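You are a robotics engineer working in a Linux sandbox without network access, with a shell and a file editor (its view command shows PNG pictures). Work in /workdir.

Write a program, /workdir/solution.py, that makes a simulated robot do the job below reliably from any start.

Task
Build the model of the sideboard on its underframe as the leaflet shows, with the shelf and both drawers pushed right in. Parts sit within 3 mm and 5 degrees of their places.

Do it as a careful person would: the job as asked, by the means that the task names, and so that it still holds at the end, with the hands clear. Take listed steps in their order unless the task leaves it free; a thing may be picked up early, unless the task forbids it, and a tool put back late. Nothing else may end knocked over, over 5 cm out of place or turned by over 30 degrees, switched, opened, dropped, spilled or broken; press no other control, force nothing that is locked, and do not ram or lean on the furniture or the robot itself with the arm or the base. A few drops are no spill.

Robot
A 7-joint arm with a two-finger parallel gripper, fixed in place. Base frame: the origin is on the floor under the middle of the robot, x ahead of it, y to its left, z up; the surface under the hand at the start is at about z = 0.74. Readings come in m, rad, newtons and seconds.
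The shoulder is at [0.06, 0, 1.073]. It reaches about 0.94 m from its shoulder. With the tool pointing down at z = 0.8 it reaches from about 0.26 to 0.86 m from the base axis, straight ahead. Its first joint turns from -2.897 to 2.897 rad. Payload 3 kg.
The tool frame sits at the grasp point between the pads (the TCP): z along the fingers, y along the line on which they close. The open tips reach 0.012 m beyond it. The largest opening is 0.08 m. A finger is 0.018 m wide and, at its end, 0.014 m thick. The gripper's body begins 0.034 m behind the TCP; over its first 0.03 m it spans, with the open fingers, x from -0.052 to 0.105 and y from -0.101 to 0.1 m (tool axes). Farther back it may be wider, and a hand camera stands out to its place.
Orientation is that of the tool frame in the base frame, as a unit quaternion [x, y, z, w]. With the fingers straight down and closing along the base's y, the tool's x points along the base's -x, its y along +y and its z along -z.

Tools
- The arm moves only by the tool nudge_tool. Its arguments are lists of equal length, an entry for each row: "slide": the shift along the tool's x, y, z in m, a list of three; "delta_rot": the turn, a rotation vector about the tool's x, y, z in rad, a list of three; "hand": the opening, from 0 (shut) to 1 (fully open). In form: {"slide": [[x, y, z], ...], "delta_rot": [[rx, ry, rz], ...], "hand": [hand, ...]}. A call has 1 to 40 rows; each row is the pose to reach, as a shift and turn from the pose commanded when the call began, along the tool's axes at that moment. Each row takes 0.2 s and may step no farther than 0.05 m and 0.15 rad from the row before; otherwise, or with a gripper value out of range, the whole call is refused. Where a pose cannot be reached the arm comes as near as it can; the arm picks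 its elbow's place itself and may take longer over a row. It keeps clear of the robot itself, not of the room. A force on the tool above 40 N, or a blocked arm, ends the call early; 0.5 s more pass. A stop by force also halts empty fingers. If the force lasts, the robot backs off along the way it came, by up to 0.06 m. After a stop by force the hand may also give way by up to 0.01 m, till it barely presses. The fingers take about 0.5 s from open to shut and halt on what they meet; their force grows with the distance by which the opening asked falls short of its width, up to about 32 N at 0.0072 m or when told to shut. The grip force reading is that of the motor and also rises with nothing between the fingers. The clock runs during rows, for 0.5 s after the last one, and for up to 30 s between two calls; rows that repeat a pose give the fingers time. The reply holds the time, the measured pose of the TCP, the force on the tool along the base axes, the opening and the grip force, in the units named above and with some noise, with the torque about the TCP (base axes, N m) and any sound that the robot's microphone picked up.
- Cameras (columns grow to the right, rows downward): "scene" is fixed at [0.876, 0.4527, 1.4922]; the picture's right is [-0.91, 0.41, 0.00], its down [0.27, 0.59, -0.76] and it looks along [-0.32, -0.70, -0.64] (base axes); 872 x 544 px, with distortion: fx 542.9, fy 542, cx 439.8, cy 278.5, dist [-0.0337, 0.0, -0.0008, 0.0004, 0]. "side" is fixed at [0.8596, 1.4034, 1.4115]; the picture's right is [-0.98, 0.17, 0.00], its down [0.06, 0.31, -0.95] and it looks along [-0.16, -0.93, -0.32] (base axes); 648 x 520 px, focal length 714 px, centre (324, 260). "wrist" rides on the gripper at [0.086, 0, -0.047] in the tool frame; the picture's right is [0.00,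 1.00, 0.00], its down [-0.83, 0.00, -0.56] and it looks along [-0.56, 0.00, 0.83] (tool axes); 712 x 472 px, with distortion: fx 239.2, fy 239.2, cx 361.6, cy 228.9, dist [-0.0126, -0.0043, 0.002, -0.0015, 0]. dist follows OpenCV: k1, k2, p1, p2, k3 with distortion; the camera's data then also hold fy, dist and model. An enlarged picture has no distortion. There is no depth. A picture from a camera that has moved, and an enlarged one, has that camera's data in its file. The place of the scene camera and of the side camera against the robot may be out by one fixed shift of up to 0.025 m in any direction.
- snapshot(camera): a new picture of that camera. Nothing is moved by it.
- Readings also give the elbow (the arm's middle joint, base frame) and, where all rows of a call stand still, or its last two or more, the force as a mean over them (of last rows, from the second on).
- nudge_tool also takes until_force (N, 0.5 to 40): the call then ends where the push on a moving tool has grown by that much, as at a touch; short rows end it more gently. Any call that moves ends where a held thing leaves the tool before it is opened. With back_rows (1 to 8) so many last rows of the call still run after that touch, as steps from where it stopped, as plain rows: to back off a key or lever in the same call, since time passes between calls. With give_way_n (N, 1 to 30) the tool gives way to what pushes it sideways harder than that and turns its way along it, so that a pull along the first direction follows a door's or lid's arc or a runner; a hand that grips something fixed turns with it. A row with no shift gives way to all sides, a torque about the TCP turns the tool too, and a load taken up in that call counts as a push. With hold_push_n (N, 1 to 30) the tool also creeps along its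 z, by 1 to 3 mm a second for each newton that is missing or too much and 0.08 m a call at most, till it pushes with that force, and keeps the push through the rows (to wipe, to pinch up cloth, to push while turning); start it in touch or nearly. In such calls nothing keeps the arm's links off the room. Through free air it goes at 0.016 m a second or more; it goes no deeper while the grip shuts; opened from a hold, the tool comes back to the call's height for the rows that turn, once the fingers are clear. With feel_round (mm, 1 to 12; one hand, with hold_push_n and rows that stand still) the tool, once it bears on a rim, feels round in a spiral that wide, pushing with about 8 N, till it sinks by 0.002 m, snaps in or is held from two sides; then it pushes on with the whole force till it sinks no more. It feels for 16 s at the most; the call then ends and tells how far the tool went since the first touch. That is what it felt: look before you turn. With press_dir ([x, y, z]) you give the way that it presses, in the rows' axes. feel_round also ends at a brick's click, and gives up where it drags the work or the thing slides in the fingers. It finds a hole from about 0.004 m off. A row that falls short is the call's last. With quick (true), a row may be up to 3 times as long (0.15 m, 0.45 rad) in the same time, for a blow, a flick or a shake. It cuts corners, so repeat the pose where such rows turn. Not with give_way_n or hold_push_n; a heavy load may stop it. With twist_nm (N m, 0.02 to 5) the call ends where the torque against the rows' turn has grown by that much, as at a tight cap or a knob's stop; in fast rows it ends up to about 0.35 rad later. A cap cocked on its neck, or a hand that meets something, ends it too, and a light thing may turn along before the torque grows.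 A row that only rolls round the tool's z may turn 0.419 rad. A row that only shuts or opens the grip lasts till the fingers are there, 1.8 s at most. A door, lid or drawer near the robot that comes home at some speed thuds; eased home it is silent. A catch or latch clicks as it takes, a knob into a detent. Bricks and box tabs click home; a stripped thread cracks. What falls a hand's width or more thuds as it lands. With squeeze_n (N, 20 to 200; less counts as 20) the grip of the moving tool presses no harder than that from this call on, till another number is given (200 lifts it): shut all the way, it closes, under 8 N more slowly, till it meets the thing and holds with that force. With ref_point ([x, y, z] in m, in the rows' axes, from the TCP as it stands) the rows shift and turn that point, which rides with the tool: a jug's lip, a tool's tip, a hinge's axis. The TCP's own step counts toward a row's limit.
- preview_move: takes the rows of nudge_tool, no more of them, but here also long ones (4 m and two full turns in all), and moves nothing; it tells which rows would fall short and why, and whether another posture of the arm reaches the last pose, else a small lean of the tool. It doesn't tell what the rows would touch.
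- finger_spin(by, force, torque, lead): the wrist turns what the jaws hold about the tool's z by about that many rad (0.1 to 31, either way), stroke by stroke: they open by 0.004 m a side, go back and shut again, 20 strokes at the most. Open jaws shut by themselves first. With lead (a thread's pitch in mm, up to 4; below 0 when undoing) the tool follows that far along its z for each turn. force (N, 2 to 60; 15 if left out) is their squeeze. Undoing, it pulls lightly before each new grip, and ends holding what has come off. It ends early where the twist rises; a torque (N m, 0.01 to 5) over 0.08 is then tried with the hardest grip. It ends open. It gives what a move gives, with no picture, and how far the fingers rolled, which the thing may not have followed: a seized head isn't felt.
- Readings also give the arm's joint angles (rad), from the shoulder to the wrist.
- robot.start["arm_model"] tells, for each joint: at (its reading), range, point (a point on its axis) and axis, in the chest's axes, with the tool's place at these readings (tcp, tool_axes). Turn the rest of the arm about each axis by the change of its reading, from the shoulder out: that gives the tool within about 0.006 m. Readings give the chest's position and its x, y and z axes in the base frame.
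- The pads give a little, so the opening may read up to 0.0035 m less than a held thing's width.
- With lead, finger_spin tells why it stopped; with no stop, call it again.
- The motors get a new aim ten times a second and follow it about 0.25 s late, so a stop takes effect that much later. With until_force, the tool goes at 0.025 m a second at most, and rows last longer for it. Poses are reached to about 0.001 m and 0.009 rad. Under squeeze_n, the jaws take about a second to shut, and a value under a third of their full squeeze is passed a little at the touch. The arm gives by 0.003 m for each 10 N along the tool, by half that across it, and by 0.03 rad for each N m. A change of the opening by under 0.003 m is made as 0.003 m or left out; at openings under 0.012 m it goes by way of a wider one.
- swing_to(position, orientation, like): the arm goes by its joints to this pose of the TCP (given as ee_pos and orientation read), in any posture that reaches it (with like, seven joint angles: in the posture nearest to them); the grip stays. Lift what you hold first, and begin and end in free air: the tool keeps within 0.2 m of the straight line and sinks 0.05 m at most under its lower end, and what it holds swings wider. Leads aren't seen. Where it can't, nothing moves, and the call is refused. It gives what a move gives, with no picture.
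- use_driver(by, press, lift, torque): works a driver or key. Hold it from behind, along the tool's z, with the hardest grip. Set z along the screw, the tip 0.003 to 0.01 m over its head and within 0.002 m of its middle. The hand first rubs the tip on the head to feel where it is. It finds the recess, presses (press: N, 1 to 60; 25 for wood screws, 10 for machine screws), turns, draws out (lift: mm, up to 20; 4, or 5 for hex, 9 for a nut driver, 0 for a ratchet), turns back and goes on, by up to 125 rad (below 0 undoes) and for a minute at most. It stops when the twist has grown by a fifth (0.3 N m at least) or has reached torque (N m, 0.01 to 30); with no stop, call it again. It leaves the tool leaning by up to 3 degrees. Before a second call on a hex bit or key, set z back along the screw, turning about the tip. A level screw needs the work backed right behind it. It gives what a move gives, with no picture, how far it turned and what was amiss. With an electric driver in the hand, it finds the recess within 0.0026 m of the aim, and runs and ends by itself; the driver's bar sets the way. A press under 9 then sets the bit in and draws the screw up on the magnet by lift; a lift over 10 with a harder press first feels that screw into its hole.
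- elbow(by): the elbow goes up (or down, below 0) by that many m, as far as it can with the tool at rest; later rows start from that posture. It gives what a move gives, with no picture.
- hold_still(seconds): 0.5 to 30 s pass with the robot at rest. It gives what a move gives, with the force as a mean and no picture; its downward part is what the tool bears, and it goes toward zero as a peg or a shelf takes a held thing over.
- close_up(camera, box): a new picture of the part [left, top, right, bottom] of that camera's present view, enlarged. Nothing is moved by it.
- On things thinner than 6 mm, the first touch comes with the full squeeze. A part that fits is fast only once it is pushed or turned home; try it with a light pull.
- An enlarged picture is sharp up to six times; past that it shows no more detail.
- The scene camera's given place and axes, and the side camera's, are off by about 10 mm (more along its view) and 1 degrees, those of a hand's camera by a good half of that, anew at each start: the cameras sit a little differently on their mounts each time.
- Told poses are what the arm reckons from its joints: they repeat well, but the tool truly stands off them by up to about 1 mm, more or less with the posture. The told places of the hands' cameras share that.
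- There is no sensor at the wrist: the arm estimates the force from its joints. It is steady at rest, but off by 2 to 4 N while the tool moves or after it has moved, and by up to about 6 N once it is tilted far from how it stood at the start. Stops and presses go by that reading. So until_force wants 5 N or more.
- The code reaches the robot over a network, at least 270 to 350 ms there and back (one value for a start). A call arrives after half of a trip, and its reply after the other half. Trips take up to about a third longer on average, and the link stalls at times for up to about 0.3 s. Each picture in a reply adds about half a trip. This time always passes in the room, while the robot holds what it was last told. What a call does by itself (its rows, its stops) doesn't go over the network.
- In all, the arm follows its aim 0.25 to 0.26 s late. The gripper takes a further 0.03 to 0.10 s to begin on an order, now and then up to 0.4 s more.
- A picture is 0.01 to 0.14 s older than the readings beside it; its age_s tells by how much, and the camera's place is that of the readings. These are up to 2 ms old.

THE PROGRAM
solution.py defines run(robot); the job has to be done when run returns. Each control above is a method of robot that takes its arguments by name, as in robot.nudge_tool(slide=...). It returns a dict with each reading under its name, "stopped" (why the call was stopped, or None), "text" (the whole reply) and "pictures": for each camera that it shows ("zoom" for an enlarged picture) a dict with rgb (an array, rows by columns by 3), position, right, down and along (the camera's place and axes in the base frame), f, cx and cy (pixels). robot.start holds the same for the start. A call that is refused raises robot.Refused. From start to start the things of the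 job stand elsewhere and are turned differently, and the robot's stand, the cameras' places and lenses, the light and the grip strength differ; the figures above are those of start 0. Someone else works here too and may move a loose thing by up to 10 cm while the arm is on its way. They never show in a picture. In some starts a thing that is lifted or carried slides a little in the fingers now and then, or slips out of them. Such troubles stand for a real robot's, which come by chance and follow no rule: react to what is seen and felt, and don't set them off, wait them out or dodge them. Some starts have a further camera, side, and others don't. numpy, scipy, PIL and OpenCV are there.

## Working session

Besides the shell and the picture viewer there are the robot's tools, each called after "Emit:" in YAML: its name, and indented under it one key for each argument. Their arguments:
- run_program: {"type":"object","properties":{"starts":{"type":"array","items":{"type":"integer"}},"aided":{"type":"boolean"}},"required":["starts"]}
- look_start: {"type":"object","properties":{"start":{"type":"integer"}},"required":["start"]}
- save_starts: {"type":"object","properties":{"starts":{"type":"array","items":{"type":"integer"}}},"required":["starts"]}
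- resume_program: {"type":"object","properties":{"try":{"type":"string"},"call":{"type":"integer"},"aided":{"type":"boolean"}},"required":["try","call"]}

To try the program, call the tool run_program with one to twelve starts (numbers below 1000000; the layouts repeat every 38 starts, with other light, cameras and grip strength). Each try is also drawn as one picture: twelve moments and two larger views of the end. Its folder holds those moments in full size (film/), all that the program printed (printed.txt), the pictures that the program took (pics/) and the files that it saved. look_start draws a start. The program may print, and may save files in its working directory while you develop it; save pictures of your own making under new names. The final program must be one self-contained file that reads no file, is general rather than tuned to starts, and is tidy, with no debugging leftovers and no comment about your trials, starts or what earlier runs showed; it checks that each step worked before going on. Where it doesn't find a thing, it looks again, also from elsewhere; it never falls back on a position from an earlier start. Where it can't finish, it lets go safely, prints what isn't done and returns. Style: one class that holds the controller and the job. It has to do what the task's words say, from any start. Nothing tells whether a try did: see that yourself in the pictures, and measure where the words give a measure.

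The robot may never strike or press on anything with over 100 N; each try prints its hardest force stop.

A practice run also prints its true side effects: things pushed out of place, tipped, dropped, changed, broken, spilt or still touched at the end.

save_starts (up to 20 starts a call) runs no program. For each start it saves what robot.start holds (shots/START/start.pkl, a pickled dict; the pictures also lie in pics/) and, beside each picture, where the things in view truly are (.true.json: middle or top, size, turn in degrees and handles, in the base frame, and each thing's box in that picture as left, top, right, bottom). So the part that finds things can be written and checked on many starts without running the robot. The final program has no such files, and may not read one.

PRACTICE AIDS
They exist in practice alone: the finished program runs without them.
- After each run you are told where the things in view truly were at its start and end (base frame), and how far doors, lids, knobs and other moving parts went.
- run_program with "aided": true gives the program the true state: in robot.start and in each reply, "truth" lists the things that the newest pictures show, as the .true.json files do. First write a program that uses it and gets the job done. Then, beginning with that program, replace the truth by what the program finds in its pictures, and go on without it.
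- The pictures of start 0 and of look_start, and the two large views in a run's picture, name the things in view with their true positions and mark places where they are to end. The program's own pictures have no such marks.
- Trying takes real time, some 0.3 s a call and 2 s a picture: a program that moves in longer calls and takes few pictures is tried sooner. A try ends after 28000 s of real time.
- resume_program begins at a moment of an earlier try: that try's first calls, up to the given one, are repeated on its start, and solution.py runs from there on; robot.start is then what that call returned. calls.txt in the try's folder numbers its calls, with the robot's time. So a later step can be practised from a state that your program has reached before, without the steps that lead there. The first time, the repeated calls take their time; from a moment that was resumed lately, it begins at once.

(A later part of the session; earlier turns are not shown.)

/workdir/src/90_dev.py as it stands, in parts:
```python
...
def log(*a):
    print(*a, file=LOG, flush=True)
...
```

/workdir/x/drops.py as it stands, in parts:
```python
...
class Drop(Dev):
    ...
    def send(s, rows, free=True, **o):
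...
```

Emit:
run_program:
  starts: [26,27,28,30,32,34,36,37,33,35,7,18]
  aided: true

```text
start 26: the program ran to its end; ended at 2991 s after 1419 calls; force stops 1, the hardest at 40 N; side effects: none; picture: runs/031_start26/film.png
truly, at the start (base frame, m): model underframe middle [0.439, 0.383, 0.762], turned -52.0 degrees; bottom board middle [0.228, 0.429, 0.746], turned -44.0 degrees; top board middle [0.16, 0.357, 0.746], turned -44.0 degrees; bottom board middle [0.514, 0.145, 0.746], turned 137.0 degrees; top board middle [0.448, 0.065, 0.746], turned -46.0 degrees; upright middle [0.203, 0.714, 0.801], turned -144.0 degrees; upright middle [0.231, 0.734, 0.801], turned -144.0 degrees; grooved upright middle [0.146, 0.673, 0.801], turned -144.0 degrees; grooved upright middle [0.175, 0.693, 0.801], turned -144.0 degrees; upright middle [0.26, 0.754, 0.801], turned -144.0 degrees; wide back panel middle [0.745, 0.11, 0.795], turned -36.0 degrees; narrow back panel middle [0.765, 0.138, 0.795], turned -36.0 degrees; narrow back panel middle [0.786, 0.167, 0.795], turned -36.0 degrees; wide back panel middle [0.807, 0.195, 0.795], turned -36.0 degrees; striped model door middle [0.704, 0.054, 0.795], turned -36.0 degrees; striped model door middle [0.724, 0.082, 0.795], turned -36.0 degrees
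truly, at the end (base frame, m): model underframe middle [0.456, 0.397, 0.762], turned -45.0 degrees; bottom board middle [0.473, 0.413, 0.781], turned 135.0 degrees; top board middle [0.441, 0.382, 0.88], turned 135.0 degrees; bottom board middle [0.441, 0.381, 0.781], turned -45.0 degrees; top board middle [0.472, 0.182, 0.745], turned 126.0 degrees; upright middle [0.401, 0.452, 0.83], turned 135.0 degrees; upright middle [0.341, 0.512, 0.83], turned 135.0 degrees; grooved upright middle [0.457, 0.397, 0.83], turned -46.0 degrees; grooved upright middle [0.512, 0.342, 0.83], turned 135.0 degrees; upright middle [0.159, 0.499, 0.743], turned 108.0 degrees; wide back panel middle [0.398, 0.509, 0.828], turned 135.0 degrees; narrow back panel middle [0.46, 0.456, 0.828], turned -45.0 degrees; narrow back panel middle [0.516, 0.401, 0.828], turned 135.0 degrees; wide back panel middle [0.566, 0.335, 0.828], turned 135.0 degrees; striped model door middle [0.343, 0.454, 0.828], turned 135.0 degrees; striped model door middle [0.515, 0.285, 0.828], turned -45.0 degrees
STUCK 6 the upright was not found again
STUCK 13 a top board could not be put in
                                                           ~~~~~~^^^^^^^^^^^^
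  File "solution.py", line 1752, in put_in
    return self.slide_in(seat, 0.3) and self.push_home(part, (1.6, 0, 80.5), 24)
                                        ~~~~~~~~~~~~~~^^^^^^^^^^^^^^^^^^^^^^^^^^
  File "solution.py", line 1742, in push_home
    left = self.sticks_out(part, max(way, 0))
  File "solution.py", line 1715, in sticks_out
    *[self.model.pose @ part.seat] * (0 < way < 0.012))
     ~~~~~~~~~~~~~~~~~~~~~~~~~~~~~~^~~~~~~~~~~~~~~~~~~
TypeError: can't multiply sequence by non-int of type 'numpy.bool'

start 27: the program ran to its end; ended at 463 s after 211 calls; force stops 0; side effects: none; picture: runs/031_start27/film.png
truly, at the start (base frame, m): model underframe middle [0.518, 0.4, 0.762], turned 158.0 degrees; bottom board middle [0.208, 0.487, 0.746], turned -46.0 degrees; top board middle [0.162, 0.384, 0.746], turned -40.0 degrees; bottom board middle [0.537, 0.167, 0.746], turned 134.0 degrees; top board middle [0.435, 0.136, 0.746], turned -49.0 degrees; upright middle [0.226, 0.711, 0.801], turned -117.0 degrees; upright middle [0.242, 0.743, 0.801], turned -117.0 degrees; grooved upright middle [0.195, 0.649, 0.801], turned -117.0 degrees; grooved upright middle [0.21, 0.68, 0.801], turned -117.0 degrees; upright middle [0.258, 0.774, 0.801], turned -117.0 degrees; wide back panel middle [0.777, 0.168, 0.795], turned -33.0 degrees; narrow back panel middle [0.796, 0.198, 0.795], turned -33.0 degrees; narrow back panel middle [0.815, 0.227, 0.795], turned -33.0 degrees; wide back panel middle [0.834, 0.257, 0.795], turned -33.0 degrees; striped model door middle [0.74, 0.109, 0.795], turned -33.0 degrees; striped model door middle [0.758, 0.139, 0.795], turned -33.0 degrees
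truly, at the end (base frame, m): model underframe middle [0.521, 0.4, 0.762], turned 158.0 degrees; bottom board middle [0.513, 0.379, 0.781], turned -22.0 degrees; top board middle [0.162, 0.384, 0.746], turned -40.0 degrees; bottom board middle [0.53, 0.421, 0.781], turned 158.0 degrees; top board middle [0.435, 0.136, 0.746], turned -48.0 degrees; upright middle [0.226, 0.711, 0.801], turned -117.0 degrees; upright middle [0.242, 0.743, 0.801], turned -117.0 degrees; grooved upright middle [0.428, 0.279, 0.744], turned -174.0 degrees; grooved upright middle [0.211, 0.68, 0.801], turned -117.0 degrees; upright middle [0.258, 0.774, 0.801], turned -117.0 degrees; wide back panel middle [0.777, 0.168, 0.795], turned -33.0 degrees; narrow back panel middle [0.796, 0.198, 0.795], turned -33.0 degrees; narrow back panel middle [0.815, 0.227, 0.795], turned -33.0 degrees; wide back panel middle [0.834, 0.257, 0.795], turned -33.0 degrees; striped model door middle [0.74, 0.109, 0.795], turned -33.0 degrees; striped model door middle [0.758, 0.139, 0.795], turned -33.0 degrees
STUCK 2 the underframe was not found again
Stopped: the underframe was not found again. Not done: grooved upright, grooved upright, upright, upright, upright, back panel, back panel, back panel, back panel, door, door, back top board, front top board, shelf, lower drawer, upper drawer.

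start 28: the program ran to its end; ended at 2045 s after 896 calls; force stops 6, the hardest at 40 N; side effects: none; picture: runs/031_start28/film.png
truly, at the start (base frame, m): model underframe middle [0.43, -0.342, 0.762], turned 35.0 degrees; bottom board middle [0.508, -0.092, 0.746], turned -140.0 degrees; top board middle [0.421, -0.047, 0.746], turned -132.0 degrees; bottom board middle [0.224, -0.379, 0.746], turned 48.0 degrees; top board middle [0.109, -0.342, 0.746], turned -134.0 degrees; upright middle [0.738, -0.113, 0.801], turned 144.0 degrees; upright middle [0.766, -0.133, 0.801], turned 144.0 degrees; grooved upright middle [0.681, -0.072, 0.801], turned 144.0 degrees; grooved upright middle [0.709, -0.092, 0.801], turned 144.0 degrees; upright middle [0.795, -0.153, 0.801], turned 144.0 degrees; wide back panel middle [0.185, -0.649, 0.795], turned -119.0 degrees; narrow back panel middle [0.215, -0.666, 0.795], turned -119.0 degrees; narrow back panel middle [0.246, -0.682, 0.795], turned -119.0 degrees; wide back panel middle [0.277, -0.699, 0.795], turned -119.0 degrees; striped model door middle [0.123, -0.615, 0.795], turned -119.0 degrees; striped model door middle [0.154, -0.632, 0.795], turned -119.0 degrees
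truly, at the end (base frame, m): model underframe middle [0.426, -0.346, 0.762], turned 32.0 degrees; bottom board middle [0.415, -0.327, 0.781], turned -148.0 degrees; top board middle [0.421, -0.047, 0.746], turned -132.0 degrees; bottom board middle [0.439, -0.364, 0.781], turned 32.0 degrees; top board middle [0.109, -0.342, 0.746], turned -134.0 degrees; upright middle [0.492, -0.304, 0.83], turned 32.0 degrees; upright middle [0.564, -0.258, 0.83], turned -148.0 degrees; grooved upright middle [0.427, -0.345, 0.83], turned -148.0 degrees; grooved upright middle [0.361, -0.387, 0.83], turned 32.0 degrees; upright middle [0.289, -0.433, 0.83], turned 32.0 degrees; wide back panel middle [0.184, -0.653, 0.797], turned -119.0 degrees; narrow back panel middle [0.114, -0.488, 0.742], turned 156.0 degrees; narrow back panel middle [0.414, -0.399, 0.828], turned 32.0 degrees; wide back panel middle [0.291, -0.557, 0.766], turned 143.0 degrees; striped model door middle [0.124, -0.616, 0.795], turned -119.0 degrees; striped model door middle [0.153, -0.632, 0.795], turned -119.0 degrees
STUCK 7 the hand has no room to take the wide panel
STUCK 8 a narrow panel could not be put in
STUCK 10 a wide panel could not be put in
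Stopped: a wide panel could not be put in. Not done: back panel, door, door, back top board, front top board, shelf, lower drawer, upper drawer.

start 30: the program ran to its end; ended at 1085 s after 514 calls; force stops 1, the hardest at 40 N; side effects: none; picture: runs/031_start30/film.png
truly, at the start (base frame, m): model underframe middle [0.347, 0.484, 0.762], turned -34.0 degrees; bottom board middle [0.091, 0.569, 0.746], turned -45.0 degrees; top board middle [0.071, 0.482, 0.746], turned -40.0 degrees; bottom board middle [0.386, 0.26, 0.746], turned 136.0 degrees; top board middle [0.335, 0.185, 0.746], turned -42.0 degrees; upright middle [0.125, 0.783, 0.801], turned -134.0 degrees; upright middle [0.149, 0.808, 0.801], turned -134.0 degrees; grooved upright middle [0.076, 0.732, 0.801], turned -134.0 degrees; grooved upright middle [0.101, 0.757, 0.801], turned -134.0 degrees; upright middle [0.173, 0.833, 0.801], turned -134.0 degrees; wide back panel middle [0.687, 0.267, 0.795], turned -69.0 degrees; narrow back panel middle [0.72, 0.279, 0.795], turned -69.0 degrees; narrow back panel middle [0.753, 0.292, 0.795], turned -69.0 degrees; wide back panel middle [0.785, 0.304, 0.795], turned -69.0 degrees; striped model door middle [0.622, 0.242, 0.795], turned -69.0 degrees; striped model door middle [0.654, 0.254, 0.795], turned -69.0 degrees
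truly, at the end (base frame, m): model underframe middle [0.348, 0.483, 0.762], turned -34.0 degrees; bottom board middle [0.335, 0.464, 0.781], turned -34.0 degrees; top board middle [0.071, 0.482, 0.746], turned -40.0 degrees; bottom board middle [0.36, 0.502, 0.781], turned 146.0 degrees; top board middle [0.335, 0.185, 0.746], turned -42.0 degrees; upright middle [0.283, 0.527, 0.83], turned 146.0 degrees; upright middle [0.213, 0.575, 0.83], turned -34.0 degrees; grooved upright middle [0.348, 0.483, 0.83], turned -34.0 degrees; grooved upright middle [0.234, 0.455, 0.793], turned -174.0 degrees; upright middle [0.482, 0.391, 0.83], turned 146.0 degrees; wide back panel middle [0.602, 0.375, 0.762], turned -70.0 degrees; narrow back panel middle [0.337, 0.537, 0.828], turned -34.0 degrees; narrow back panel middle [0.401, 0.493, 0.828], turned 146.0 degrees; wide back panel middle [0.468, 0.447, 0.828], turned 146.0 degrees; striped model door middle [0.576, 0.357, 0.767], turned -76.0 degrees; striped model door middle [0.654, 0.254, 0.795], turned -69.0 degrees
STUCK 3 the grooved upright was not found again
STUCK 7 the hand has no room to take the wide panel
STUCK 11 the panel rack can't be made out
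Stopped: the panel rack can't be made out. Not done: door, door, back top board, front top board, shelf, lower drawer, upper drawer.

start 32: the program ran to its end; ended at 887 s after 383 calls; force stops 1, the hardest at 40 N; side effects: none; picture: runs/031_start32/film.png
truly, at the start (base frame, m): model underframe middle [0.61, 0.051, 0.762], turned 66.0 degrees; bottom board middle [0.46, 0.213, 0.746], turned -90.0 degrees; top board middle [0.368, 0.27, 0.746], turned -92.0 degrees; bottom board middle [0.439, -0.164, 0.746], turned 93.0 degrees; top board middle [0.353, -0.155, 0.745], turned -87.0 degrees; upright middle [0.681, 0.411, 0.801], turned 179.0 degrees; upright middle [0.716, 0.41, 0.801], turned 179.0 degrees; grooved upright middle [0.611, 0.413, 0.801], turned 179.0 degrees; grooved upright middle [0.646, 0.412, 0.801], turned 179.0 degrees; upright middle [0.751, 0.409, 0.801], turned 179.0 degrees; wide back panel middle [0.679, -0.359, 0.795], turned -99.0 degrees; narrow back panel middle [0.714, -0.364, 0.795], turned -99.0 degrees; narrow back panel middle [0.748, -0.37, 0.795], turned -99.0 degrees; wide back panel middle [0.783, -0.375, 0.795], turned -99.0 degrees; striped model door middle [0.61, -0.348, 0.795], turned -99.0 degrees; striped model door middle [0.644, -0.354, 0.795], turned -99.0 degrees
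truly, at the end (base frame, m): model underframe middle [0.605, 0.062, 0.762], turned 81.0 degrees; bottom board middle [0.583, 0.065, 0.781], turned -99.0 degrees; top board middle [0.368, 0.27, 0.746], turned -92.0 degrees; bottom board middle [0.627, 0.058, 0.781], turned 81.0 degrees; top board middle [0.353, -0.155, 0.745], turned -87.0 degrees; upright middle [0.618, 0.139, 0.83], turned 81.0 degrees; upright middle [0.675, 0.347, 0.767], turned 89.0 degrees; grooved upright middle [0.605, 0.062, 0.83], turned -99.0 degrees; grooved upright middle [0.593, -0.015, 0.83], turned 81.0 degrees; upright middle [0.61, -0.186, 0.743], turned -125.0 degrees; wide back panel middle [0.679, -0.359, 0.795], turned -99.0 degrees; narrow back panel middle [0.714, -0.364, 0.795], turned -99.0 degrees; narrow back panel middle [0.748, -0.37, 0.795], turned -99.0 degrees; wide back panel middle [0.783, -0.375, 0.795], turned -99.0 degrees; striped model door middle [0.61, -0.348, 0.795], turned -99.0 degrees; striped model door middle [0.644, -0.354, 0.795], turned -99.0 degrees
STUCK 5 the hand has no room to take the upright
STUCK 6 the underframe was not found again
Stopped: the underframe was not found again. Not done: upright, back panel, back panel, back panel, back panel, door, door, back top board, front top board, shelf, lower drawer, upper drawer.

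start 34: the program ran to its end; ended at 1314 s after 678 calls; force stops 1, the hardest at 40 N; side effects: none; picture: runs/031_start34/film.png
truly, at the start (base frame, m): model underframe middle [0.564, 0.036, 0.762], turned -64.0 degrees; bottom board middle [0.421, 0.23, 0.746], turned -90.0 degrees; top board middle [0.338, 0.25, 0.746], turned -93.0 degrees; bottom board middle [0.414, -0.175, 0.746], turned 89.0 degrees; top board middle [0.329, -0.154, 0.746], turned -87.0 degrees; upright middle [0.588, 0.466, 0.801], turned 173.0 degrees; upright middle [0.623, 0.462, 0.801], turned 173.0 degrees; grooved upright middle [0.518, 0.473, 0.801], turned 173.0 degrees; grooved upright middle [0.553, 0.469, 0.801], turned 173.0 degrees; upright middle [0.657, 0.458, 0.801], turned 173.0 degrees; wide back panel middle [0.651, -0.349, 0.795], turned -101.0 degrees; narrow back panel middle [0.686, -0.356, 0.795], turned -101.0 degrees; narrow back panel middle [0.72, -0.362, 0.795], turned -101.0 degrees; wide back panel middle [0.754, -0.369, 0.795], turned -101.0 degrees; striped model door middle [0.583, -0.335, 0.795], turned -101.0 degrees; striped model door middle [0.617, -0.342, 0.795], turned -101.0 degrees
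truly, at the end (base frame, m): model underframe middle [0.565, 0.037, 0.762], turned -64.0 degrees; bottom board middle [0.545, 0.027, 0.781], turned -64.0 degrees; top board middle [0.545, 0.027, 0.878], turned 116.0 degrees; bottom board middle [0.586, 0.047, 0.781], turned 116.0 degrees; top board middle [0.586, 0.047, 0.878], turned -64.0 degrees; upright middle [0.531, 0.107, 0.83], turned 116.0 degrees; upright middle [0.493, 0.183, 0.83], turned 116.0 degrees; grooved upright middle [0.566, 0.038, 0.83], turned -64.0 degrees; grooved upright middle [0.6, -0.033, 0.83], turned 116.0 degrees; upright middle [0.637, -0.109, 0.83], turned 116.0 degrees; wide back panel middle [0.547, 0.162, 0.828], turned -64.0 degrees; narrow back panel middle [0.583, 0.089, 0.828], turned -64.0 degrees; narrow back panel middle [0.618, 0.019, 0.828], turned -64.0 degrees; wide back panel middle [0.653, -0.054, 0.828], turned -64.0 degrees; striped model door middle [0.477, 0.128, 0.828], turned 116.0 degrees; striped model door middle [0.584, -0.089, 0.828], turned -64.0 degrees
The sideboard is built.

start 36: the program ran to its end; ended at 1458 s after 697 calls; force stops 4, the hardest at 46 N; side effects: none; picture: runs/031_start36/film.png
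truly, at the start (base frame, m): model underframe middle [0.563, 0.086, 0.762], turned -103.0 degrees; bottom board middle [0.419, 0.272, 0.746], turned -92.0 degrees; top board middle [0.346, 0.29, 0.746], turned -91.0 degrees; bottom board middle [0.403, -0.167, 0.746], turned 90.0 degrees; top board middle [0.322, -0.181, 0.746], turned -93.0 degrees; upright middle [0.562, 0.458, 0.801], turned 169.0 degrees; upright middle [0.596, 0.451, 0.801], turned 169.0 degrees; grooved upright middle [0.494, 0.472, 0.801], turned 169.0 degrees; grooved upright middle [0.528, 0.465, 0.801], turned 169.0 degrees; upright middle [0.631, 0.444, 0.801], turned 169.0 degrees; wide back panel middle [0.675, -0.243, 0.795], turned -97.0 degrees; narrow back panel middle [0.709, -0.248, 0.795], turned -97.0 degrees; narrow back panel middle [0.744, -0.252, 0.795], turned -97.0 degrees; wide back panel middle [0.779, -0.256, 0.795], turned -97.0 degrees; striped model door middle [0.605, -0.235, 0.795], turned -97.0 degrees; striped model door middle [0.64, -0.239, 0.795], turned -97.0 degrees
truly, at the end (base frame, m): model underframe middle [0.564, 0.088, 0.762], turned -103.0 degrees; bottom board middle [0.542, 0.093, 0.781], turned -103.0 degrees; top board middle [0.306, 0.287, 0.746], turned -78.0 degrees; bottom board middle [0.585, 0.082, 0.781], turned 77.0 degrees; top board middle [0.322, -0.181, 0.746], turned -93.0 degrees; upright middle [0.582, 0.163, 0.83], turned -104.0 degrees; upright middle [0.601, 0.246, 0.83], turned -104.0 degrees; grooved upright middle [0.564, 0.087, 0.83], turned -103.0 degrees; grooved upright middle [0.545, 0.012, 0.83], turned 77.0 degrees; upright middle [0.484, 0.158, 0.768], turned 167.0 degrees; wide back panel middle [0.629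, 0.195, 0.828], turned -103.0 degrees; narrow back panel middle [0.61, 0.116, 0.828], turned 77.0 degrees; narrow back panel middle [0.76, -0.263, 0.795], turned -98.0 degrees; wide back panel middle [0.574, -0.039, 0.828], turned -103.0 degrees; striped model door middle [0.623, -0.233, 0.795], turned -98.0 degrees; striped model door middle [0.657, -0.246, 0.795], turned -98.0 degrees
STUCK 6 a upright could not be put in
STUCK 9 the hand has no room to take the narrow panel
STUCK 11 the panel rack was not found again
Stopped: the panel rack was not found again. Not done: door, door, back top board, front top board, shelf, lower drawer, upper drawer.

start 37: the program ran to its end; ended at 3314 s after 1573 calls; force stops 7, the hardest at 40 N; side effects: none; picture: runs/031_start37/film.png
truly, at the start (base frame, m): model underframe middle [0.392, 0.423, 0.762], turned -38.0 degrees; bottom board middle [0.152, 0.522, 0.746], turned -45.0 degrees; top board middle [0.098, 0.439, 0.746], turned -51.0 degrees; bottom board middle [0.415, 0.223, 0.746], turned 135.0 degrees; top board middle [0.39, 0.136, 0.746], turned -47.0 degrees; upright middle [0.13, 0.746, 0.801], turned -143.0 degrees; upright middle [0.158, 0.767, 0.801], turned -143.0 degrees; grooved upright middle [0.074, 0.704, 0.801], turned -143.0 degrees; grooved upright middle [0.102, 0.725, 0.801], turned -143.0 degrees; upright middle [0.186, 0.789, 0.801], turned -143.0 degrees; wide back panel middle [0.733, 0.25, 0.795], turned -55.0 degrees; narrow back panel middle [0.761, 0.269, 0.795], turned -55.0 degrees; narrow back panel middle [0.79, 0.289, 0.795], turned -55.0 degrees; wide back panel middle [0.819, 0.309, 0.795], turned -55.0 degrees; striped model door middle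 [0.675, 0.21, 0.795], turned -55.0 degrees; striped model door middle [0.704, 0.23, 0.795], turned -55.0 degrees
truly, at the end (base frame, m): model underframe middle [0.429, 0.47, 0.762], turned -39.0 degrees; bottom board middle [0.415, 0.453, 0.781], turned -39.0 degrees; top board middle [0.097, 0.439, 0.746], turned -51.0 degrees; bottom board middle [0.443, 0.488, 0.781], turned 140.0 degrees; top board middle [0.415, 0.453, 0.88], turned -39.0 degrees; upright middle [0.369, 0.52, 0.83], turned 141.0 degrees; upright middle [0.303, 0.574, 0.83], turned 141.0 degrees; grooved upright middle [0.429, 0.471, 0.83], turned -39.0 degrees; grooved upright middle [0.489, 0.421, 0.83], turned 141.0 degrees; upright middle [0.411, 0.596, 0.743], turned 37.0 degrees; wide back panel middle [0.364, 0.582, 0.828], turned 140.0 degrees; narrow back panel middle [0.427, 0.53, 0.828], turned -40.0 degrees; narrow back panel middle [0.487, 0.48, 0.828], turned -40.0 degrees; wide back panel middle [0.55, 0.428, 0.828], turned 140.0 degrees; striped model door middle [0.315, 0.521, 0.828], turned 140.0 degrees; striped model door middle [0.496, 0.363, 0.828], turned -40.0 degrees
STUCK 6 a upright could not be put in
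STUCK 13 a top board could not be put in
STUCK 15 the underframe was not found again
Stopped: the underframe was not found again. Not done: shelf, lower drawer, upper drawer.

start 33: the program ran to its end; ended at 2182 s after 1037 calls; force stops 2, the hardest at 40 N; side effects: none; picture: runs/031_start33/film.png
truly, at the start (base frame, m): model underframe middle [0.479, -0.161, 0.762], turned -95.0 degrees; bottom board middle [0.373, 0.054, 0.746], turned -87.0 degrees; top board middle [0.282, 0.073, 0.746], turned -88.0 degrees; bottom board middle [0.365, -0.329, 0.746], turned 89.0 degrees; top board middle [0.28, -0.327, 0.746], turned -85.0 degrees; upright middle [0.599, 0.215, 0.801], turned 169.0 degrees; upright middle [0.634, 0.208, 0.801], turned 169.0 degrees; grooved upright middle [0.531, 0.228, 0.801], turned 169.0 degrees; grooved upright middle [0.565, 0.221, 0.801], turned 169.0 degrees; upright middle [0.668, 0.201, 0.801], turned 169.0 degrees; wide back panel middle [0.56, -0.549, 0.795], turned -98.0 degrees; narrow back panel middle [0.595, -0.554, 0.795], turned -98.0 degrees; narrow back panel middle [0.63, -0.558, 0.795], turned -98.0 degrees; wide back panel middle [0.665, -0.563, 0.795], turned -98.0 degrees; striped model door middle [0.491, -0.54, 0.795], turned -98.0 degrees; striped model door middle [0.526, -0.544, 0.795], turned -98.0 degrees
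truly, at the end (base frame, m): model underframe middle [0.479, -0.162, 0.762], turned -95.0 degrees; bottom board middle [0.501, -0.165, 0.781], turned 85.0 degrees; top board middle [0.282, 0.073, 0.746], turned -88.0 degrees; bottom board middle [0.456, -0.161, 0.781], turned -95.0 degrees; top board middle [0.28, -0.327, 0.746], turned -85.0 degrees; upright middle [0.486, -0.085, 0.83], turned -95.0 degrees; upright middle [0.493, 0.0, 0.83], turned 85.0 degrees; grooved upright middle [0.479, -0.162, 0.83], turned -95.0 degrees; grooved upright middle [0.472, -0.24, 0.83], turned 85.0 degrees; upright middle [0.464, -0.325, 0.83], turned 85.0 degrees; wide back panel middle [0.428, 0.225, 0.742], turned 98.0 degrees; narrow back panel middle [0.521, -0.127, 0.828], turned -95.0 degrees; narrow back panel middle [0.514, -0.204, 0.828], turned -95.0 degrees; wide back panel middle [0.592, -0.532, 0.772], turned -97.0 degrees; striped model door middle [0.392, -0.581, 0.742], turned 7.0 degrees; striped model door middle [0.528, -0.546, 0.795], turned -98.0 degrees
STUCK 7 a wide panel could not be put in
STUCK 10 a wide panel could not be put in
STUCK 11 a door could not be put in
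Stopped: a door could not be put in. Not done: door, door, back top board, front top board, shelf, lower drawer, upper drawer.

start 35: the program ran to its end; ended at 393 s after 169 calls; force stops 0; side effects: none; picture: runs/031_start35/film.png
truly, at the start (base frame, m): model underframe middle [0.539, -0.365, 0.762], turned -139.0 degrees; bottom board middle [0.58, -0.133, 0.746], turned -136.0 degrees; top board middle [0.537, -0.072, 0.746], turned -132.0 degrees; bottom board middle [0.328, -0.417, 0.746], turned 45.0 degrees; top board middle [0.217, -0.383, 0.746], turned -131.0 degrees; upright middle [0.849, -0.176, 0.801], turned 131.0 degrees; upright middle [0.872, -0.203, 0.801], turned 131.0 degrees; grooved upright middle [0.803, -0.124, 0.801], turned 131.0 degrees; grooved upright middle [0.826, -0.15, 0.801], turned 131.0 degrees; upright middle [0.895, -0.229, 0.801], turned 131.0 degrees; wide back panel middle [0.267, -0.687, 0.795], turned -124.0 degrees; narrow back panel middle [0.296, -0.707, 0.795], turned -124.0 degrees; narrow back panel middle [0.325, -0.726, 0.795], turned -124.0 degrees; wide back panel middle [0.354, -0.746, 0.795], turned -124.0 degrees; striped model door middle [0.209, -0.648, 0.795], turned -124.0 degrees; striped model door middle [0.238, -0.668, 0.795], turned -124.0 degrees
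truly, at the end (base frame, m): model underframe middle [0.54, -0.367, 0.762], turned -139.0 degrees; bottom board middle [0.525, -0.35, 0.781], turned -139.0 degrees; top board middle [0.537, -0.072, 0.746], turned -132.0 degrees; bottom board middle [0.555, -0.385, 0.781], turned 41.0 degrees; top board middle [0.217, -0.383, 0.746], turned -131.0 degrees; upright middle [0.849, -0.176, 0.801], turned 131.0 degrees; upright middle [0.872, -0.203, 0.801], turned 131.0 degrees; grooved upright middle [0.54, -0.367, 0.83], turned -140.0 degrees; grooved upright middle [0.648, -0.381, 0.767], turned 130.0 degrees; upright middle [0.895, -0.229, 0.801], turned 131.0 degrees; wide back panel middle [0.267, -0.687, 0.795], turned -124.0 degrees; narrow back panel middle [0.296, -0.707, 0.795], turned -124.0 degrees; narrow back panel middle [0.325, -0.726, 0.795], turned -124.0 degrees; wide back panel middle [0.354, -0.746, 0.795], turned -124.0 degrees; striped model door middle [0.209, -0.648, 0.795], turned -124.0 degrees; striped model door middle [0.238, -0.668, 0.795], turned -124.0 degrees
STUCK 3 the upright rack was not found again
Stopped: the upright rack was not found again. Not done: grooved upright, upright, upright, upright, back panel, back panel, back panel, back panel, door, door, back top board, front top board, shelf, lower drawer, upper drawer.

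start 7: the program ran to its end; ended at 554 s after 264 calls; force stops 0; side effects: none; picture: runs/031_start7/film.png
truly, at the start (base frame, m): model underframe middle [0.544, -0.03, 0.762], turned -87.0 degrees; bottom board middle [0.421, 0.204, 0.746], turned -90.0 degrees; top board middle [0.34, 0.199, 0.746], turned -89.0 degrees; bottom board middle [0.416, -0.249, 0.746], turned 87.0 degrees; top board middle [0.318, -0.219, 0.746], turned -87.0 degrees; upright middle [0.549, 0.401, 0.801], turned 178.0 degrees; upright middle [0.584, 0.4, 0.801], turned 178.0 degrees; grooved upright middle [0.479, 0.404, 0.801], turned 178.0 degrees; grooved upright middle [0.514, 0.403, 0.801], turned 178.0 degrees; upright middle [0.619, 0.398, 0.801], turned 178.0 degrees; wide back panel middle [0.564, -0.386, 0.795], turned -94.0 degrees; narrow back panel middle [0.599, -0.388, 0.795], turned -94.0 degrees; narrow back panel middle [0.634, -0.391, 0.795], turned -94.0 degrees; wide back panel middle [0.669, -0.393, 0.795], turned -94.0 degrees; striped model door middle [0.494, -0.382, 0.795], turned -94.0 degrees; striped model door middle [0.529, -0.384, 0.795], turned -94.0 degrees
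truly, at the end (base frame, m): model underframe middle [0.546, -0.031, 0.762], turned -87.0 degrees; bottom board middle [0.568, -0.03, 0.781], turned 93.0 degrees; top board middle [0.339, 0.199, 0.746], turned -89.0 degrees; bottom board middle [0.523, -0.033, 0.781], turned -87.0 degrees; top board middle [0.318, -0.219, 0.746], turned -87.0 degrees; upright middle [0.549, 0.401, 0.801], turned 178.0 degrees; upright middle [0.584, 0.4, 0.801], turned 178.0 degrees; grooved upright middle [0.479, 0.404, 0.801], turned -2.0 degrees; grooved upright middle [0.514, 0.403, 0.801], turned 178.0 degrees; upright middle [0.619, 0.398, 0.801], turned 178.0 degrees; wide back panel middle [0.564, -0.386, 0.795], turned -94.0 degrees; narrow back panel middle [0.599, -0.388, 0.795], turned -94.0 degrees; narrow back panel middle [0.634, -0.391, 0.795], turned -94.0 degrees; wide back panel middle [0.669, -0.393, 0.795], turned -94.0 degrees; striped model door middle [0.494, -0.382, 0.795], turned -94.0 degrees; striped model door middle [0.529, -0.384, 0.795], turned -94.0 degrees
STUCK 2 a grooved upright could not be put in
STUCK 3 the arm doesn't get to where it has to be
STUCK 4 the arm doesn't get to where it has to be
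Stopped: the arm doesn't get to where it has to be. Not done: upright, upright, upright, back panel, back panel, back panel, back panel, door, door, back top board, front top board, shelf, lower drawer, upper drawer.

start 18: the program ran to its end; ended at 2357 s after 1152 calls; force stops 0; side effects: none; picture: runs/031_start18/film.png
truly, at the start (base frame, m): model underframe middle [0.591, -0.021, 0.762], turned -83.0 degrees; bottom board middle [0.437, 0.25, 0.746], turned -94.0 degrees; top board middle [0.323, 0.206, 0.746], turned -89.0 degrees; bottom board middle [0.403, -0.122, 0.746], turned 90.0 degrees; top board middle [0.332, -0.183, 0.746], turned -89.0 degrees; upright middle [0.667, 0.395, 0.801], turned 176.0 degrees; upright middle [0.702, 0.393, 0.801], turned 176.0 degrees; grooved upright middle [0.598, 0.399, 0.801], turned 176.0 degrees; grooved upright middle [0.632, 0.397, 0.801], turned 176.0 degrees; upright middle [0.737, 0.39, 0.801], turned 176.0 degrees; wide back panel middle [0.657, -0.399, 0.795], turned -92.0 degrees; narrow back panel middle [0.692, -0.401, 0.795], turned -92.0 degrees; narrow back panel middle [0.727, -0.402, 0.795], turned -92.0 degrees; wide back panel middle [0.762, -0.404, 0.795], turned -92.0 degrees; striped model door middle [0.587, -0.397, 0.795], turned -92.0 degrees; striped model door middle [0.622, -0.398, 0.795], turned -92.0 degrees
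truly, at the end (base frame, m): model underframe middle [0.602, -0.013, 0.762], turned -81.0 degrees; bottom board middle [0.58, -0.017, 0.781], turned -81.0 degrees; top board middle [0.323, 0.206, 0.746], turned -89.0 degrees; bottom board middle [0.624, -0.01, 0.781], turned 99.0 degrees; top board middle [0.332, -0.183, 0.746], turned -89.0 degrees; upright middle [0.59, 0.064, 0.83], turned 99.0 degrees; upright middle [0.576, 0.148, 0.83], turned 99.0 degrees; grooved upright middle [0.602, -0.013, 0.83], turned -82.0 degrees; grooved upright middle [0.587, -0.074, 0.79], turned 35.0 degrees; upright middle [0.628, -0.174, 0.83], turned 99.0 degrees; wide back panel middle [0.626, 0.112, 0.828], turned -81.0 degrees; narrow back panel middle [0.629, 0.03, 0.828], turned -81.0 degrees; narrow back panel middle [0.717, -0.316, 0.742], turned -92.0 degrees; wide back panel middle [0.654, -0.127, 0.828], turned 99.0 degrees; striped model door middle [0.55, 0.1, 0.828], turned 99.0 degrees; striped model door middle [0.59, -0.397, 0.795], turned -92.0 degrees
STUCK 3 the grooved upright was not found again
STUCK 9 the hand has no room to take the narrow panel
STUCK 12 the underframe was not found again
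Stopped: the underframe was not found again. Not done: door, back top board, front top board, shelf, lower drawer, upper drawer.
```

```bash
cd /workdir; cat > dr.sh <<'EOF'
#!/bin/bash
# dr.sh RUN [width]: steps with a drop
grep -E "STEP|MOUNT|LOST|NOTE|MISS|N$|stopped|SITS|^CK.*lost" runs/$1/log.txt | grep -v "swivel refused\|NOTE panels\|out of reach" | sed -E 's/^ *//; s/ *polar \[.*\]//; s/MOUNT [a-z ]*effort/e/; s/NOTE near effort ([0-9.inf]*) \[([^|]*)\|.*/near \1 [\2]/; s/NOTE seek ([a-z ]*) ([0-9.]*|None).*/seek \1 \2/; s/NOTE true [a-z ]* miss/miss/; s/NOTE //; s/LOST forced [a-z ]* at/LOST/; s/CK ([0-9]*) lost.*/ck\1/; s/SITS [a-z ]*off/off/; s/^([0-9]+) t[0-9]+ send.*(MISS|stopped.{0,40}).*/\1!\2/; s/ +/ /g; s/\. / /g; s/\.\]/]/g; s/\.00//g' | paste -sd'~' | sed 's/~STEP/\nSTEP/g' | grep "LOST\|STUCK\|seek" | cut -c1-${2:-700}
EOF
chmod +x dr.sh; for s in 26 27 28 30 32 34; do echo "== $s"; ./dr.sh 031_start$s 650; done
```

```text
== 26
STEP 0 back bottom board~e 0.11~LOST [-125 -163 66]~ck27~seek bottom board 0.87~miss 0.3 tilt 3 z [0.74, 0.768] at [-131 -160 14] r 0.43 pic 37~e 0.04~off 0.1 sup 0.92
STEP 1 front bottom board~e 0.08~LOST stopped in row 3: the held thing left the tool; the commanded pose is now the measured one~ck67~seek bottom board 0.93~miss 0.6 tilt 0 z [0.74, 0.751] at [236 -99 5] r 0.47 pic 77~e 0.08~off 0.3 sup 0.93
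STEP 2 grooved upright~e 0.86~LOST [-407 -57 112]~ck104~seek grooved upright 0.77~miss 0.6 tilt 0 z [0.748, 0.855] at [-407 -56 63] r 0.68 pic 114~e 0.86~off 0.6 sup 0.75
STEP 4 upright~e 0.86~LOST [-67 -0 129]~ck157~seek upright 0.86~miss 1.4 tilt 90 z [0.74, 0.747] at [ 2 -118 4] r 0.42 pic 167~e 52.78~near 0.08 [-8.80 0 106.30 ]~172!stopped in row 5: the force on the tool passed ~{'stopped in row 5': 'the force on the tool passed its limit at 40 N (the readings are from after the stop); the commanded pose is now the measured one'}~e 53.11~near 0.18 [-8.80 0 106.30 ]~e 0.09~off 0.4 sup 0.81
STEP 6 upright~e 0.09~LOST [-160 -62 222]~ck234~seek upright 0.76~miss 0.8 tilt 90 z [0.74, 0.83] at [-118 -84 45] r 0.49 pic 244~e 20.56~near effort inf None None~drag [0 0.03 0 ] [ 1.06 0.49 0.84 -0.52 0 -0 ] trouble 1.26 then inf~247!stopped in row 7: the force on the tool changed~{'stopped in row 7': "the force on the tool changed by as much as was asked; the commanded pose now lies on the row's line, as far along as the tool got"}~seek upright 0.77~miss 1.2 tilt 90 z [0.74, 0.83] at [-140 -69 45] r 0.51 pic 257~e 20.84~near effort inf None None~drag [0 0.03 0 ] [ 1.04 0.49 0.84 -0.52 0 -0 ] trouble 2.04 then inf~260!stopped in row 7: the
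STEP 7 back panel~e 0.10~LOST [320 -76 133]~ck322~seek wide panel 0.93~miss 0.7 tilt 90 z [0.74, 0.745] at [390 -81 2] r 0.55 pic 332~e 50.15~near 0.11 [9.80 0 76 ]~e 0.02~off 0.4 sup 0.98
STEP 8 back panel~e 0.10~LOST [244 -86 92]~ck383~seek narrow panel 0.93~miss 0.1 tilt 64 z [0.74, 0.786] at [268 -40 23] r 0.55 pic 393~e 20.27~near 0.09 [-12.70 0 47 ]~e 0.02~off 0.6 sup 0.98
STEP 10 back panel~e 0.03~LOST [376 159 105]~ck484~seek wide panel 0.72~miss 107.9 tilt 90 z [0.74, 0.817] at [381 130 32] r 0.75 pic 494~e 51.29~near 2.91 [-9.80 0 76 ]~drag [-0.07 0 0 ] [ 0.23 0.75 0.79 -1.57 0 -0 ] trouble 0.23 then 0.03~497!stopped in row 8: the force on the tool changed~{'stopped in row 8': "the force on the tool changed by as much as was asked; the commanded pose now lies on the row's line, as far along as the tool got"}~seek wide panel 0.81~miss 0.1 tilt 90 z [0.74, 0.817] at [237 113 39] r 0.68 pic 507~e 23.22~near effort inf None None~drag [0.03 0 0 ] [ 0.41 0.68 0.83 0.52 0 -0 ] trouble 1.02 then inf~510!stopped in 
STEP 11 door~e 0.10~seek panel rack 0.81~miss 256.3 tilt 0 z [0.781, 0.875] at [365 24 15] r 0.65 pic 623~e 0.10~LOST [ -81 -139 103]~ck633~seek door 0.93~miss 0.7 tilt 84 z [0.74, 0.761] at [ -60 -174 11] r 0.38 pic 643~e 45.38~near 0.40 [-9.80 0 76 ]~657!stopped in row 5: the force on the tool changed~{'stopped in row 5': "the force on the tool changed by as much as was asked; the commanded pose now lies on the row's line, as far along as the tool got"}~658!stopped in row 4: the force on the tool changed~{'stopped in row 4': "the force on the tool changed by as much as was asked; the commanded pose now lies on the row's line, as far along a
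STEP 13 back top board~e 0.10~stand up wide panel [0 -0 0 | -0.0 0.0 0.0]~stand up narrow panel [0 0 -0 | 0.0 -0.0 0.0]~LOST [ 0 -48 175]~ck770~seek top board 0.79~miss 0.9 tilt 180 z [0.74, 0.751] at [ 6 -135 6] r 0.41 pic 780~e 6.51~near 3.06 [-35 0 18.50 ]~drag [-0.06 0.03 0 ] [ 0.79 0.41 0.76 0 0 -0 ] trouble 0.21 then 0.09~783!stopped in row 7: the force on the tool changed~{'stopped in row 7': "the force on the tool changed by as much as was asked; the commanded pose now lies on the row's line, as far along as the tool got"}~seek top board 0.86~miss 0.5 tilt 180 z [0.74, 0.751] at [ -59 -157 6] r 0.39 pic 793~e 0.11~e 0.12~e 0.12~e 0.12
STEP 14 front top board~e 0.08~stand up door [0 0 -0 | -0.0 0.0 -0.0]~LOST stopped in row 19: the held thing left the tool; the commanded pose is now the measured one~ck1250~seek top board 0.91~miss 0.4 tilt 180 z [0.74, 0.751] at [ -67 -153 5] r 0.40 pic 1260~e 1.02~stand up door [0 0 -0 | -0.0 0.0 0.0]~stand up door [0 0 -0 | 0.0 0.0 -0.0]~e 0.08~stand up door [0 0 -0 | -0.0 0.0 -0.0]~off 1.8 sup 0.91
== 27
STEP 2 grooved upright~e 1.06~LOST [-69 -78 125]~ck69~seek grooved upright 0.83~miss 1.3 tilt 85 z [0.739, 0.759] at [ -47 -157 8] r 0.45 pic 79~e 47.05~near 1.41 [8.80 0 106.30 ]~83!stopped in row 8: the force on the tool changed~{'stopped in row 8': "the force on the tool changed by as much as was asked; the commanded pose now lies on the row's line, as far along as the tool got"}~e 53.03~near 1.44 [8.80 0 106.30 ]~88!stopped in row 8: the force on the tool changed~{'stopped in row 8': "the force on the tool changed by as much as was asked; the commanded pose now lies on the row's line, as far along as the tool got"}~e 53.07~near 1.48 [8.80
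== 28
STEP 0 back bottom board~e 0.10~LOST [ -1 -95 77]~ck27~seek bottom board 0.90~miss 1.2 tilt 0 z [0.74, 0.751] at [ -2 -96 5] r 0.41 pic 37~e 0.11~off 0.2 sup 0.95
STEP 2 grooved upright~e 0.87~LOST [-259 -125 98]~ck82~seek grooved upright 0.88~miss 1.3 tilt 90 z [0.74, 0.747] at [-356 -196 3] r 0.55 pic 92~e 49.68~near 0.27 [11.70 0 106.30 ]~e 0.87~off 0.5 sup 0.77
STEP 4 upright~e 0.87~LOST [-70 -47 126]~ck154~seek upright 0.60~seek upright 0.63~miss 64.0 tilt 0 z [0.776, 0.883] at [128 -1 48] r 0.49 pic 170~e 24.54~near 1.61 [11.70 0 106.30 ]~drag [-0.03 0.01 0 ] [-1.07 0.47 0.8 1.05 0 -0 ] trouble 0.39 then 0.11~173!stopped in row 8: the force on the tool changed~{'stopped in row 8': "the force on the tool changed by as much as was asked; the commanded pose now lies on the row's line, as far along as the tool got"}~seek upright 0.54~seek upright 0.61~miss 3.3 tilt 0 z [0.74, 0.847] at [-65 -99 54] r 0.43 pic 193~e 0.02~seek upright 0.61~seek upright 0.61~miss 64.3 tilt 0 z [0.776, 0.883] at [134 -7 4
STEP 5 upright~e 0.87~LOST [-163 -122 99]~ck334~seek upright 0.89~miss 1.1 tilt 90 z [0.74, 0.747] at [-163 -96 4] r 0.49 pic 344~e 49.36~near 0.11 [-8.80 0 106.30 ]~349!stopped in row 1: the force on the tool passed ~{'stopped in row 1': 'the force on the tool passed its limit at 40 N (the readings are from after the stop); the commanded pose is now the measured one'}~e 51.91~near 0.26 [-8.80 0 106.30 ]~LOST stopped in row 4: the held thing left the tool; the commanded pose is now the measured one~ck357~seek upright 0.89~miss 0.9 tilt 90 z [0.74, 0.747] at [-164 -95 4] r 0.49 pic 367~e 49.47~near 0.16 [-8.80 0 106.30 ]~372!stopped in row 1: 
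STEP 7 back panel~e 0.10~LOST [367 128 173]~ck426~seek wide panel 0.68~seek wide panel 0.79~miss 184.8 tilt 0 z [0.748, 0.842] at [140 214 3] r 0.70 pic 442~e 49.56~near 11.41 [12.70 0 76 ]~STUCK the hand has no room to take the wide panel
STEP 8 back panel~e 0.10~LOST [258 154 173]~ck452~seek narrow panel 0.89~miss 1.5 tilt 90 z [0.74, 0.745] at [185 145 2] r 0.64 pic 462~e 53.95~near 10.71 [-12.80 0 43.50 ]~drag [-0.03 -0.01 0 ] [-1.06 0.63 0.76 0.52 0 -0 ] trouble 0.29 then 0.11~465!stopped in row 8: the force on the tool changed~{'stopped in row 8': "the force on the tool changed by as much as was asked; the commanded pose now lies on the row's line, as far along as the tool got"}~seek narrow panel 0.94~miss 2.0 tilt 90 z [0.74, 0.745] at [205 145 2] r 0.64 pic 475~e 49.58~near 4.16 [-9.80 0 76 ]~drag [-0.03 -0.01 0 ] [-1.14 0.62 0.76 0 0 -0 ] trouble 0.24 then 4.33~478!sto
STEP 9 back panel~e 0.10~LOST [ 39 28 208]~ck649~seek narrow panel 0.98~miss 2.2 tilt 90 z [0.74, 0.745] at [44 86 3] r 0.58 pic 659~e 62.47~near 2.46 [-9.80 0 76 ]~drag [0.02 0.03 0 ] [-0.87 0.61 0.76 0 0 -0 ] trouble 0.94 then 1.81~662!stopped in row 7: the force on the tool changed~{'stopped in row 7': "the force on the tool changed by as much as was asked; the commanded pose now lies on the row's line, as far along as the tool got"}~seek narrow panel 0.98~miss 1.3 tilt 90 z [0.74, 0.745] at [20 75 3] r 0.57 pic 672~e 61.81~near 0.55 [-9.80 0 76 ]~686!stopped in row 5: the force on the tool changed~{'stopped in row 5': "the force on the to
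STEP 10 back panel~e 0.02~LOST [276 83 112]~ck778~seek wide panel 0.68~seek wide panel 0.65~miss 2.9 tilt 90 z [0.74, 0.745] at [376 -41 4] r 0.51 pic 794~e 52.64~near 1.23 [-9.80 0 76 ]~e 52.83~near 1.14 [-9.80 0 76 ]~805!stopped in row 4: the force on the tool passed ~{'stopped in row 4': 'the force on the tool passed its limit at 40 N (the readings are from after the stop); the commanded pose is now the measured one'}~e 52.90~near 1.65 [-9.80 0 76 ]~drag [0.02 0.03 0 ] [-1.54 0.49 0.76 0 -0 0.45] trouble 1.29 then 0.21~809!stopped in row 7: the force on the tool changed~{'stopped in row 7': "the force on the tool changed by as much as was 
== 30
STEP 2 grooved upright~e 0.86~LOST [ 11 -130 115]~ck65~seek grooved upright 0.86~miss 1.5 tilt 90 z [0.74, 0.747] at [ 43 -134 3] r 0.43 pic 77~e 49.57~near 0.35 [11.70 0 106.30 ]~82!stopped in row 1: the force on the tool passed ~{'stopped in row 1': 'the force on the tool passed its limit at 40 N (the readings are from after the stop); the commanded pose is now the measured one'}~e 49.76~near 0.74 [11.70 0 106.30 ]~e 0.86~off 0.5 sup 0.65
STEP 3 grooved upright~e 0.86~LOST [-29 -96 191]~ck128~seek grooved upright 0.57~seek grooved upright 0.55~miss 142.9 tilt 0 z [0.776, 0.883] at [-29 -96 191] r 0.47 pic 144~STUCK the grooved upright was not found again
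STEP 4 upright~e 0.86~LOST [-355 121 112]~ck151~seek upright 0.89~miss 1.6 tilt 0 z [0.748, 0.855] at [-356 122 62] r 0.79 pic 161~e 1.07~off 0.8 sup 0.76
STEP 7 back panel~e 0.13~LOST [336 -82 163]~ck256~seek wide panel 0.65~seek wide panel 0.68~miss 142.9 tilt 3 z [0.77, 0.864] at [247 -26 -2] r 0.57 pic 272~e 50.76~near 9.54 [12.70 0 76 ]~STUCK the hand has no room to take the wide panel
STEP 10 back panel~e 0.05~LOST [268 84 126]~ck326~seek wide panel 0.96~miss 1.2 tilt 90 z [0.74, 0.745] at [249 95 4] r 0.69 pic 336~e 55.94~near 0.12 [9.80 0 76 ]~348!stopped in row 4: the force on the tool changed~{'stopped in row 4': "the force on the tool changed by as much as was asked; the commanded pose now lies on the row's line, as far along as the tool got"}~349!stopped in row 4: the force on the tool changed~{'stopped in row 4': "the force on the tool changed by as much as was asked; the commanded pose now lies on the row's line, as far along as the tool got"}~e 51.70~near 0.33 [12.70 0 76 ]~seek wide panel 0.89~miss 2.2 tilt 67 z 
STEP 11 door~e 0.13~427!stopped in row 10: the force on the tool change~{'stopped in row 10': "the force on the tool changed by as much as was asked; the commanded pose now lies on the row's line, as far along as the tool got"}~e 0.26~432!stopped in row 10: the force on the tool change~{'stopped in row 10': "the force on the tool changed by as much as was asked; the commanded pose now lies on the row's line, as far along as the tool got"}~e 0.38~e 1.24~near 0.02 [0 0 88 ]~seek panel rack 0.80~miss 290.8 tilt 18 z [0.967, 1.059] at [411 27 15] r 0.70 pic 457~seek panel rack 0.79~miss 291.2 tilt 17 z [0.967, 1.059] at [411 27 15] r 0.70 pic 467
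== 32
STEP 0 back bottom board~e 0.13~e 0.13~seek bottom board 0.92~miss 1.2 tilt 0 z [0.74, 0.751] at [324 -31 6] r 0.45 pic 108~e 0.13~off 0.1 sup 0.92
STEP 4 upright~e 0.87~LOST [-119 -114 116]~ck191~seek upright 0.82~miss 1.8 tilt 83 z [0.777, 0.8] at [-147 -60 48] r 0.60 pic 201~e 44.63~near 0.10 [-11.70 0 106.30 ]~e 0.10~off 0.2 sup 0.71
STEP 5 upright~e 0.87~LOST [-257 -88 117]~ck249~seek upright 0.61~seek upright 0.78~miss 63.5 tilt 180 z [0.776, 0.883] at [-118 -0 42] r 0.63 pic 265~e 36.37~near 7.15 [8.80 0 106.30 ]~drag [-0.03 0.06 0 ] [ 0.3 0.65 0.8 0 -0 0.45] trouble 1.47 then 0.09~268!stopped in row 6: the force on the tool changed~{'stopped in row 6': "the force on the tool changed by as much as was asked; the commanded pose now lies on the row's line, as far along as the tool got"}~seek upright 0.79~miss 2.0 tilt 34 z [0.739, 0.833] at [-304 -98 46] r 0.70 pic 278~e 0.05~e 0.05~seek upright 0.82~miss 1.8 tilt 66 z [0.738, 0.795] at [-283 -94 28] r 0.68 pic 295~e 32.
STEP 6 upright~e 1.51~near 0.08 [-3 0 109.50 ]~LOST [-292 -261 101]~ck319~seek upright 0.87~miss 1.1 tilt 90 z [0.74, 0.747] at [-207 -250 4] r 0.54 pic 329~e 51.97~near 0.09 [-8.80 0 106.30 ]~334!stopped in row 1: the force on the tool passed ~{'stopped in row 1': 'the force on the tool passed its limit at 40 N (the readings are from after the stop); the commanded pose is now the measured one'}~e 56.94~near 0.09 [-8.80 0 106.30 ]~seek underframe 0.37~seek underframe ~miss 14.7 tilt 0 z [0.74, 0.784] at [ 0 -0 18] r 0.56 pic 360~STUCK the underframe was not found again~seek underframe 0.38~seek underframe ~miss 14.7 tilt 0 z [0.74, 0.784] at 
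== 34
STEP 2 grooved upright~e 0.86~LOST [-218 -45 125]~ck72~seek grooved upright 0.83~miss 1.2 tilt 64 z [0.739, 0.792] at [-264 3 26] r 0.48 pic 83~e 24.44~near 0.06 [-11.70 0 106.30 ]~e 0.86~off 1.0 sup 0.72
STEP 10 back panel~e 0.09~LOST [213 30 216]~ck268~seek wide panel 0.90~miss 0.9 tilt 90 z [0.74, 0.745] at [259 87 2] r 0.71 pic 278~e 51.49~near 0.09 [9.80 0 47 ]~e 0.02~off 0.5 sup 0.93
STEP 11 door~e 0.12~LOST [ 203 -156 92]~ck326~seek door 0.89~miss 1.2 tilt 90 z [0.74, 0.745] at [ 227 -196 3] r 0.50 pic 336~e 52.61~near 0.09 [9.80 0 76 ]~e 52.78~near 0.09 [12.70 0 47 ]~e 0.12~off 0.4 sup 0.99
STEP 14 front top board~e 0.07~LOST [ 0 -95 177]~ck460~seek top board 0.92~miss 1.5 tilt 0 z [0.74, 0.751] at [ 3 -95 6] r 0.42 pic 470~e 15.18~near 4.62 [-35 0 18.50 ]~drag [-0.04 -0.06 0 ] [-0.03 0.41 0.76 0.52 0 -0 ] trouble 0.28 then 0.07~474!stopped in row 7: the force on the tool changed~{'stopped in row 7': "the force on the tool changed by as much as was asked; the commanded pose now lies on the row's line, as far along as the tool got"}~475!stopped in row 3: the force on the tool passed ~{'stopped in row 3': 'the force on the tool passed its limit at 40 N (the readings are from after the stop); the commanded pose is now the measured 
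```

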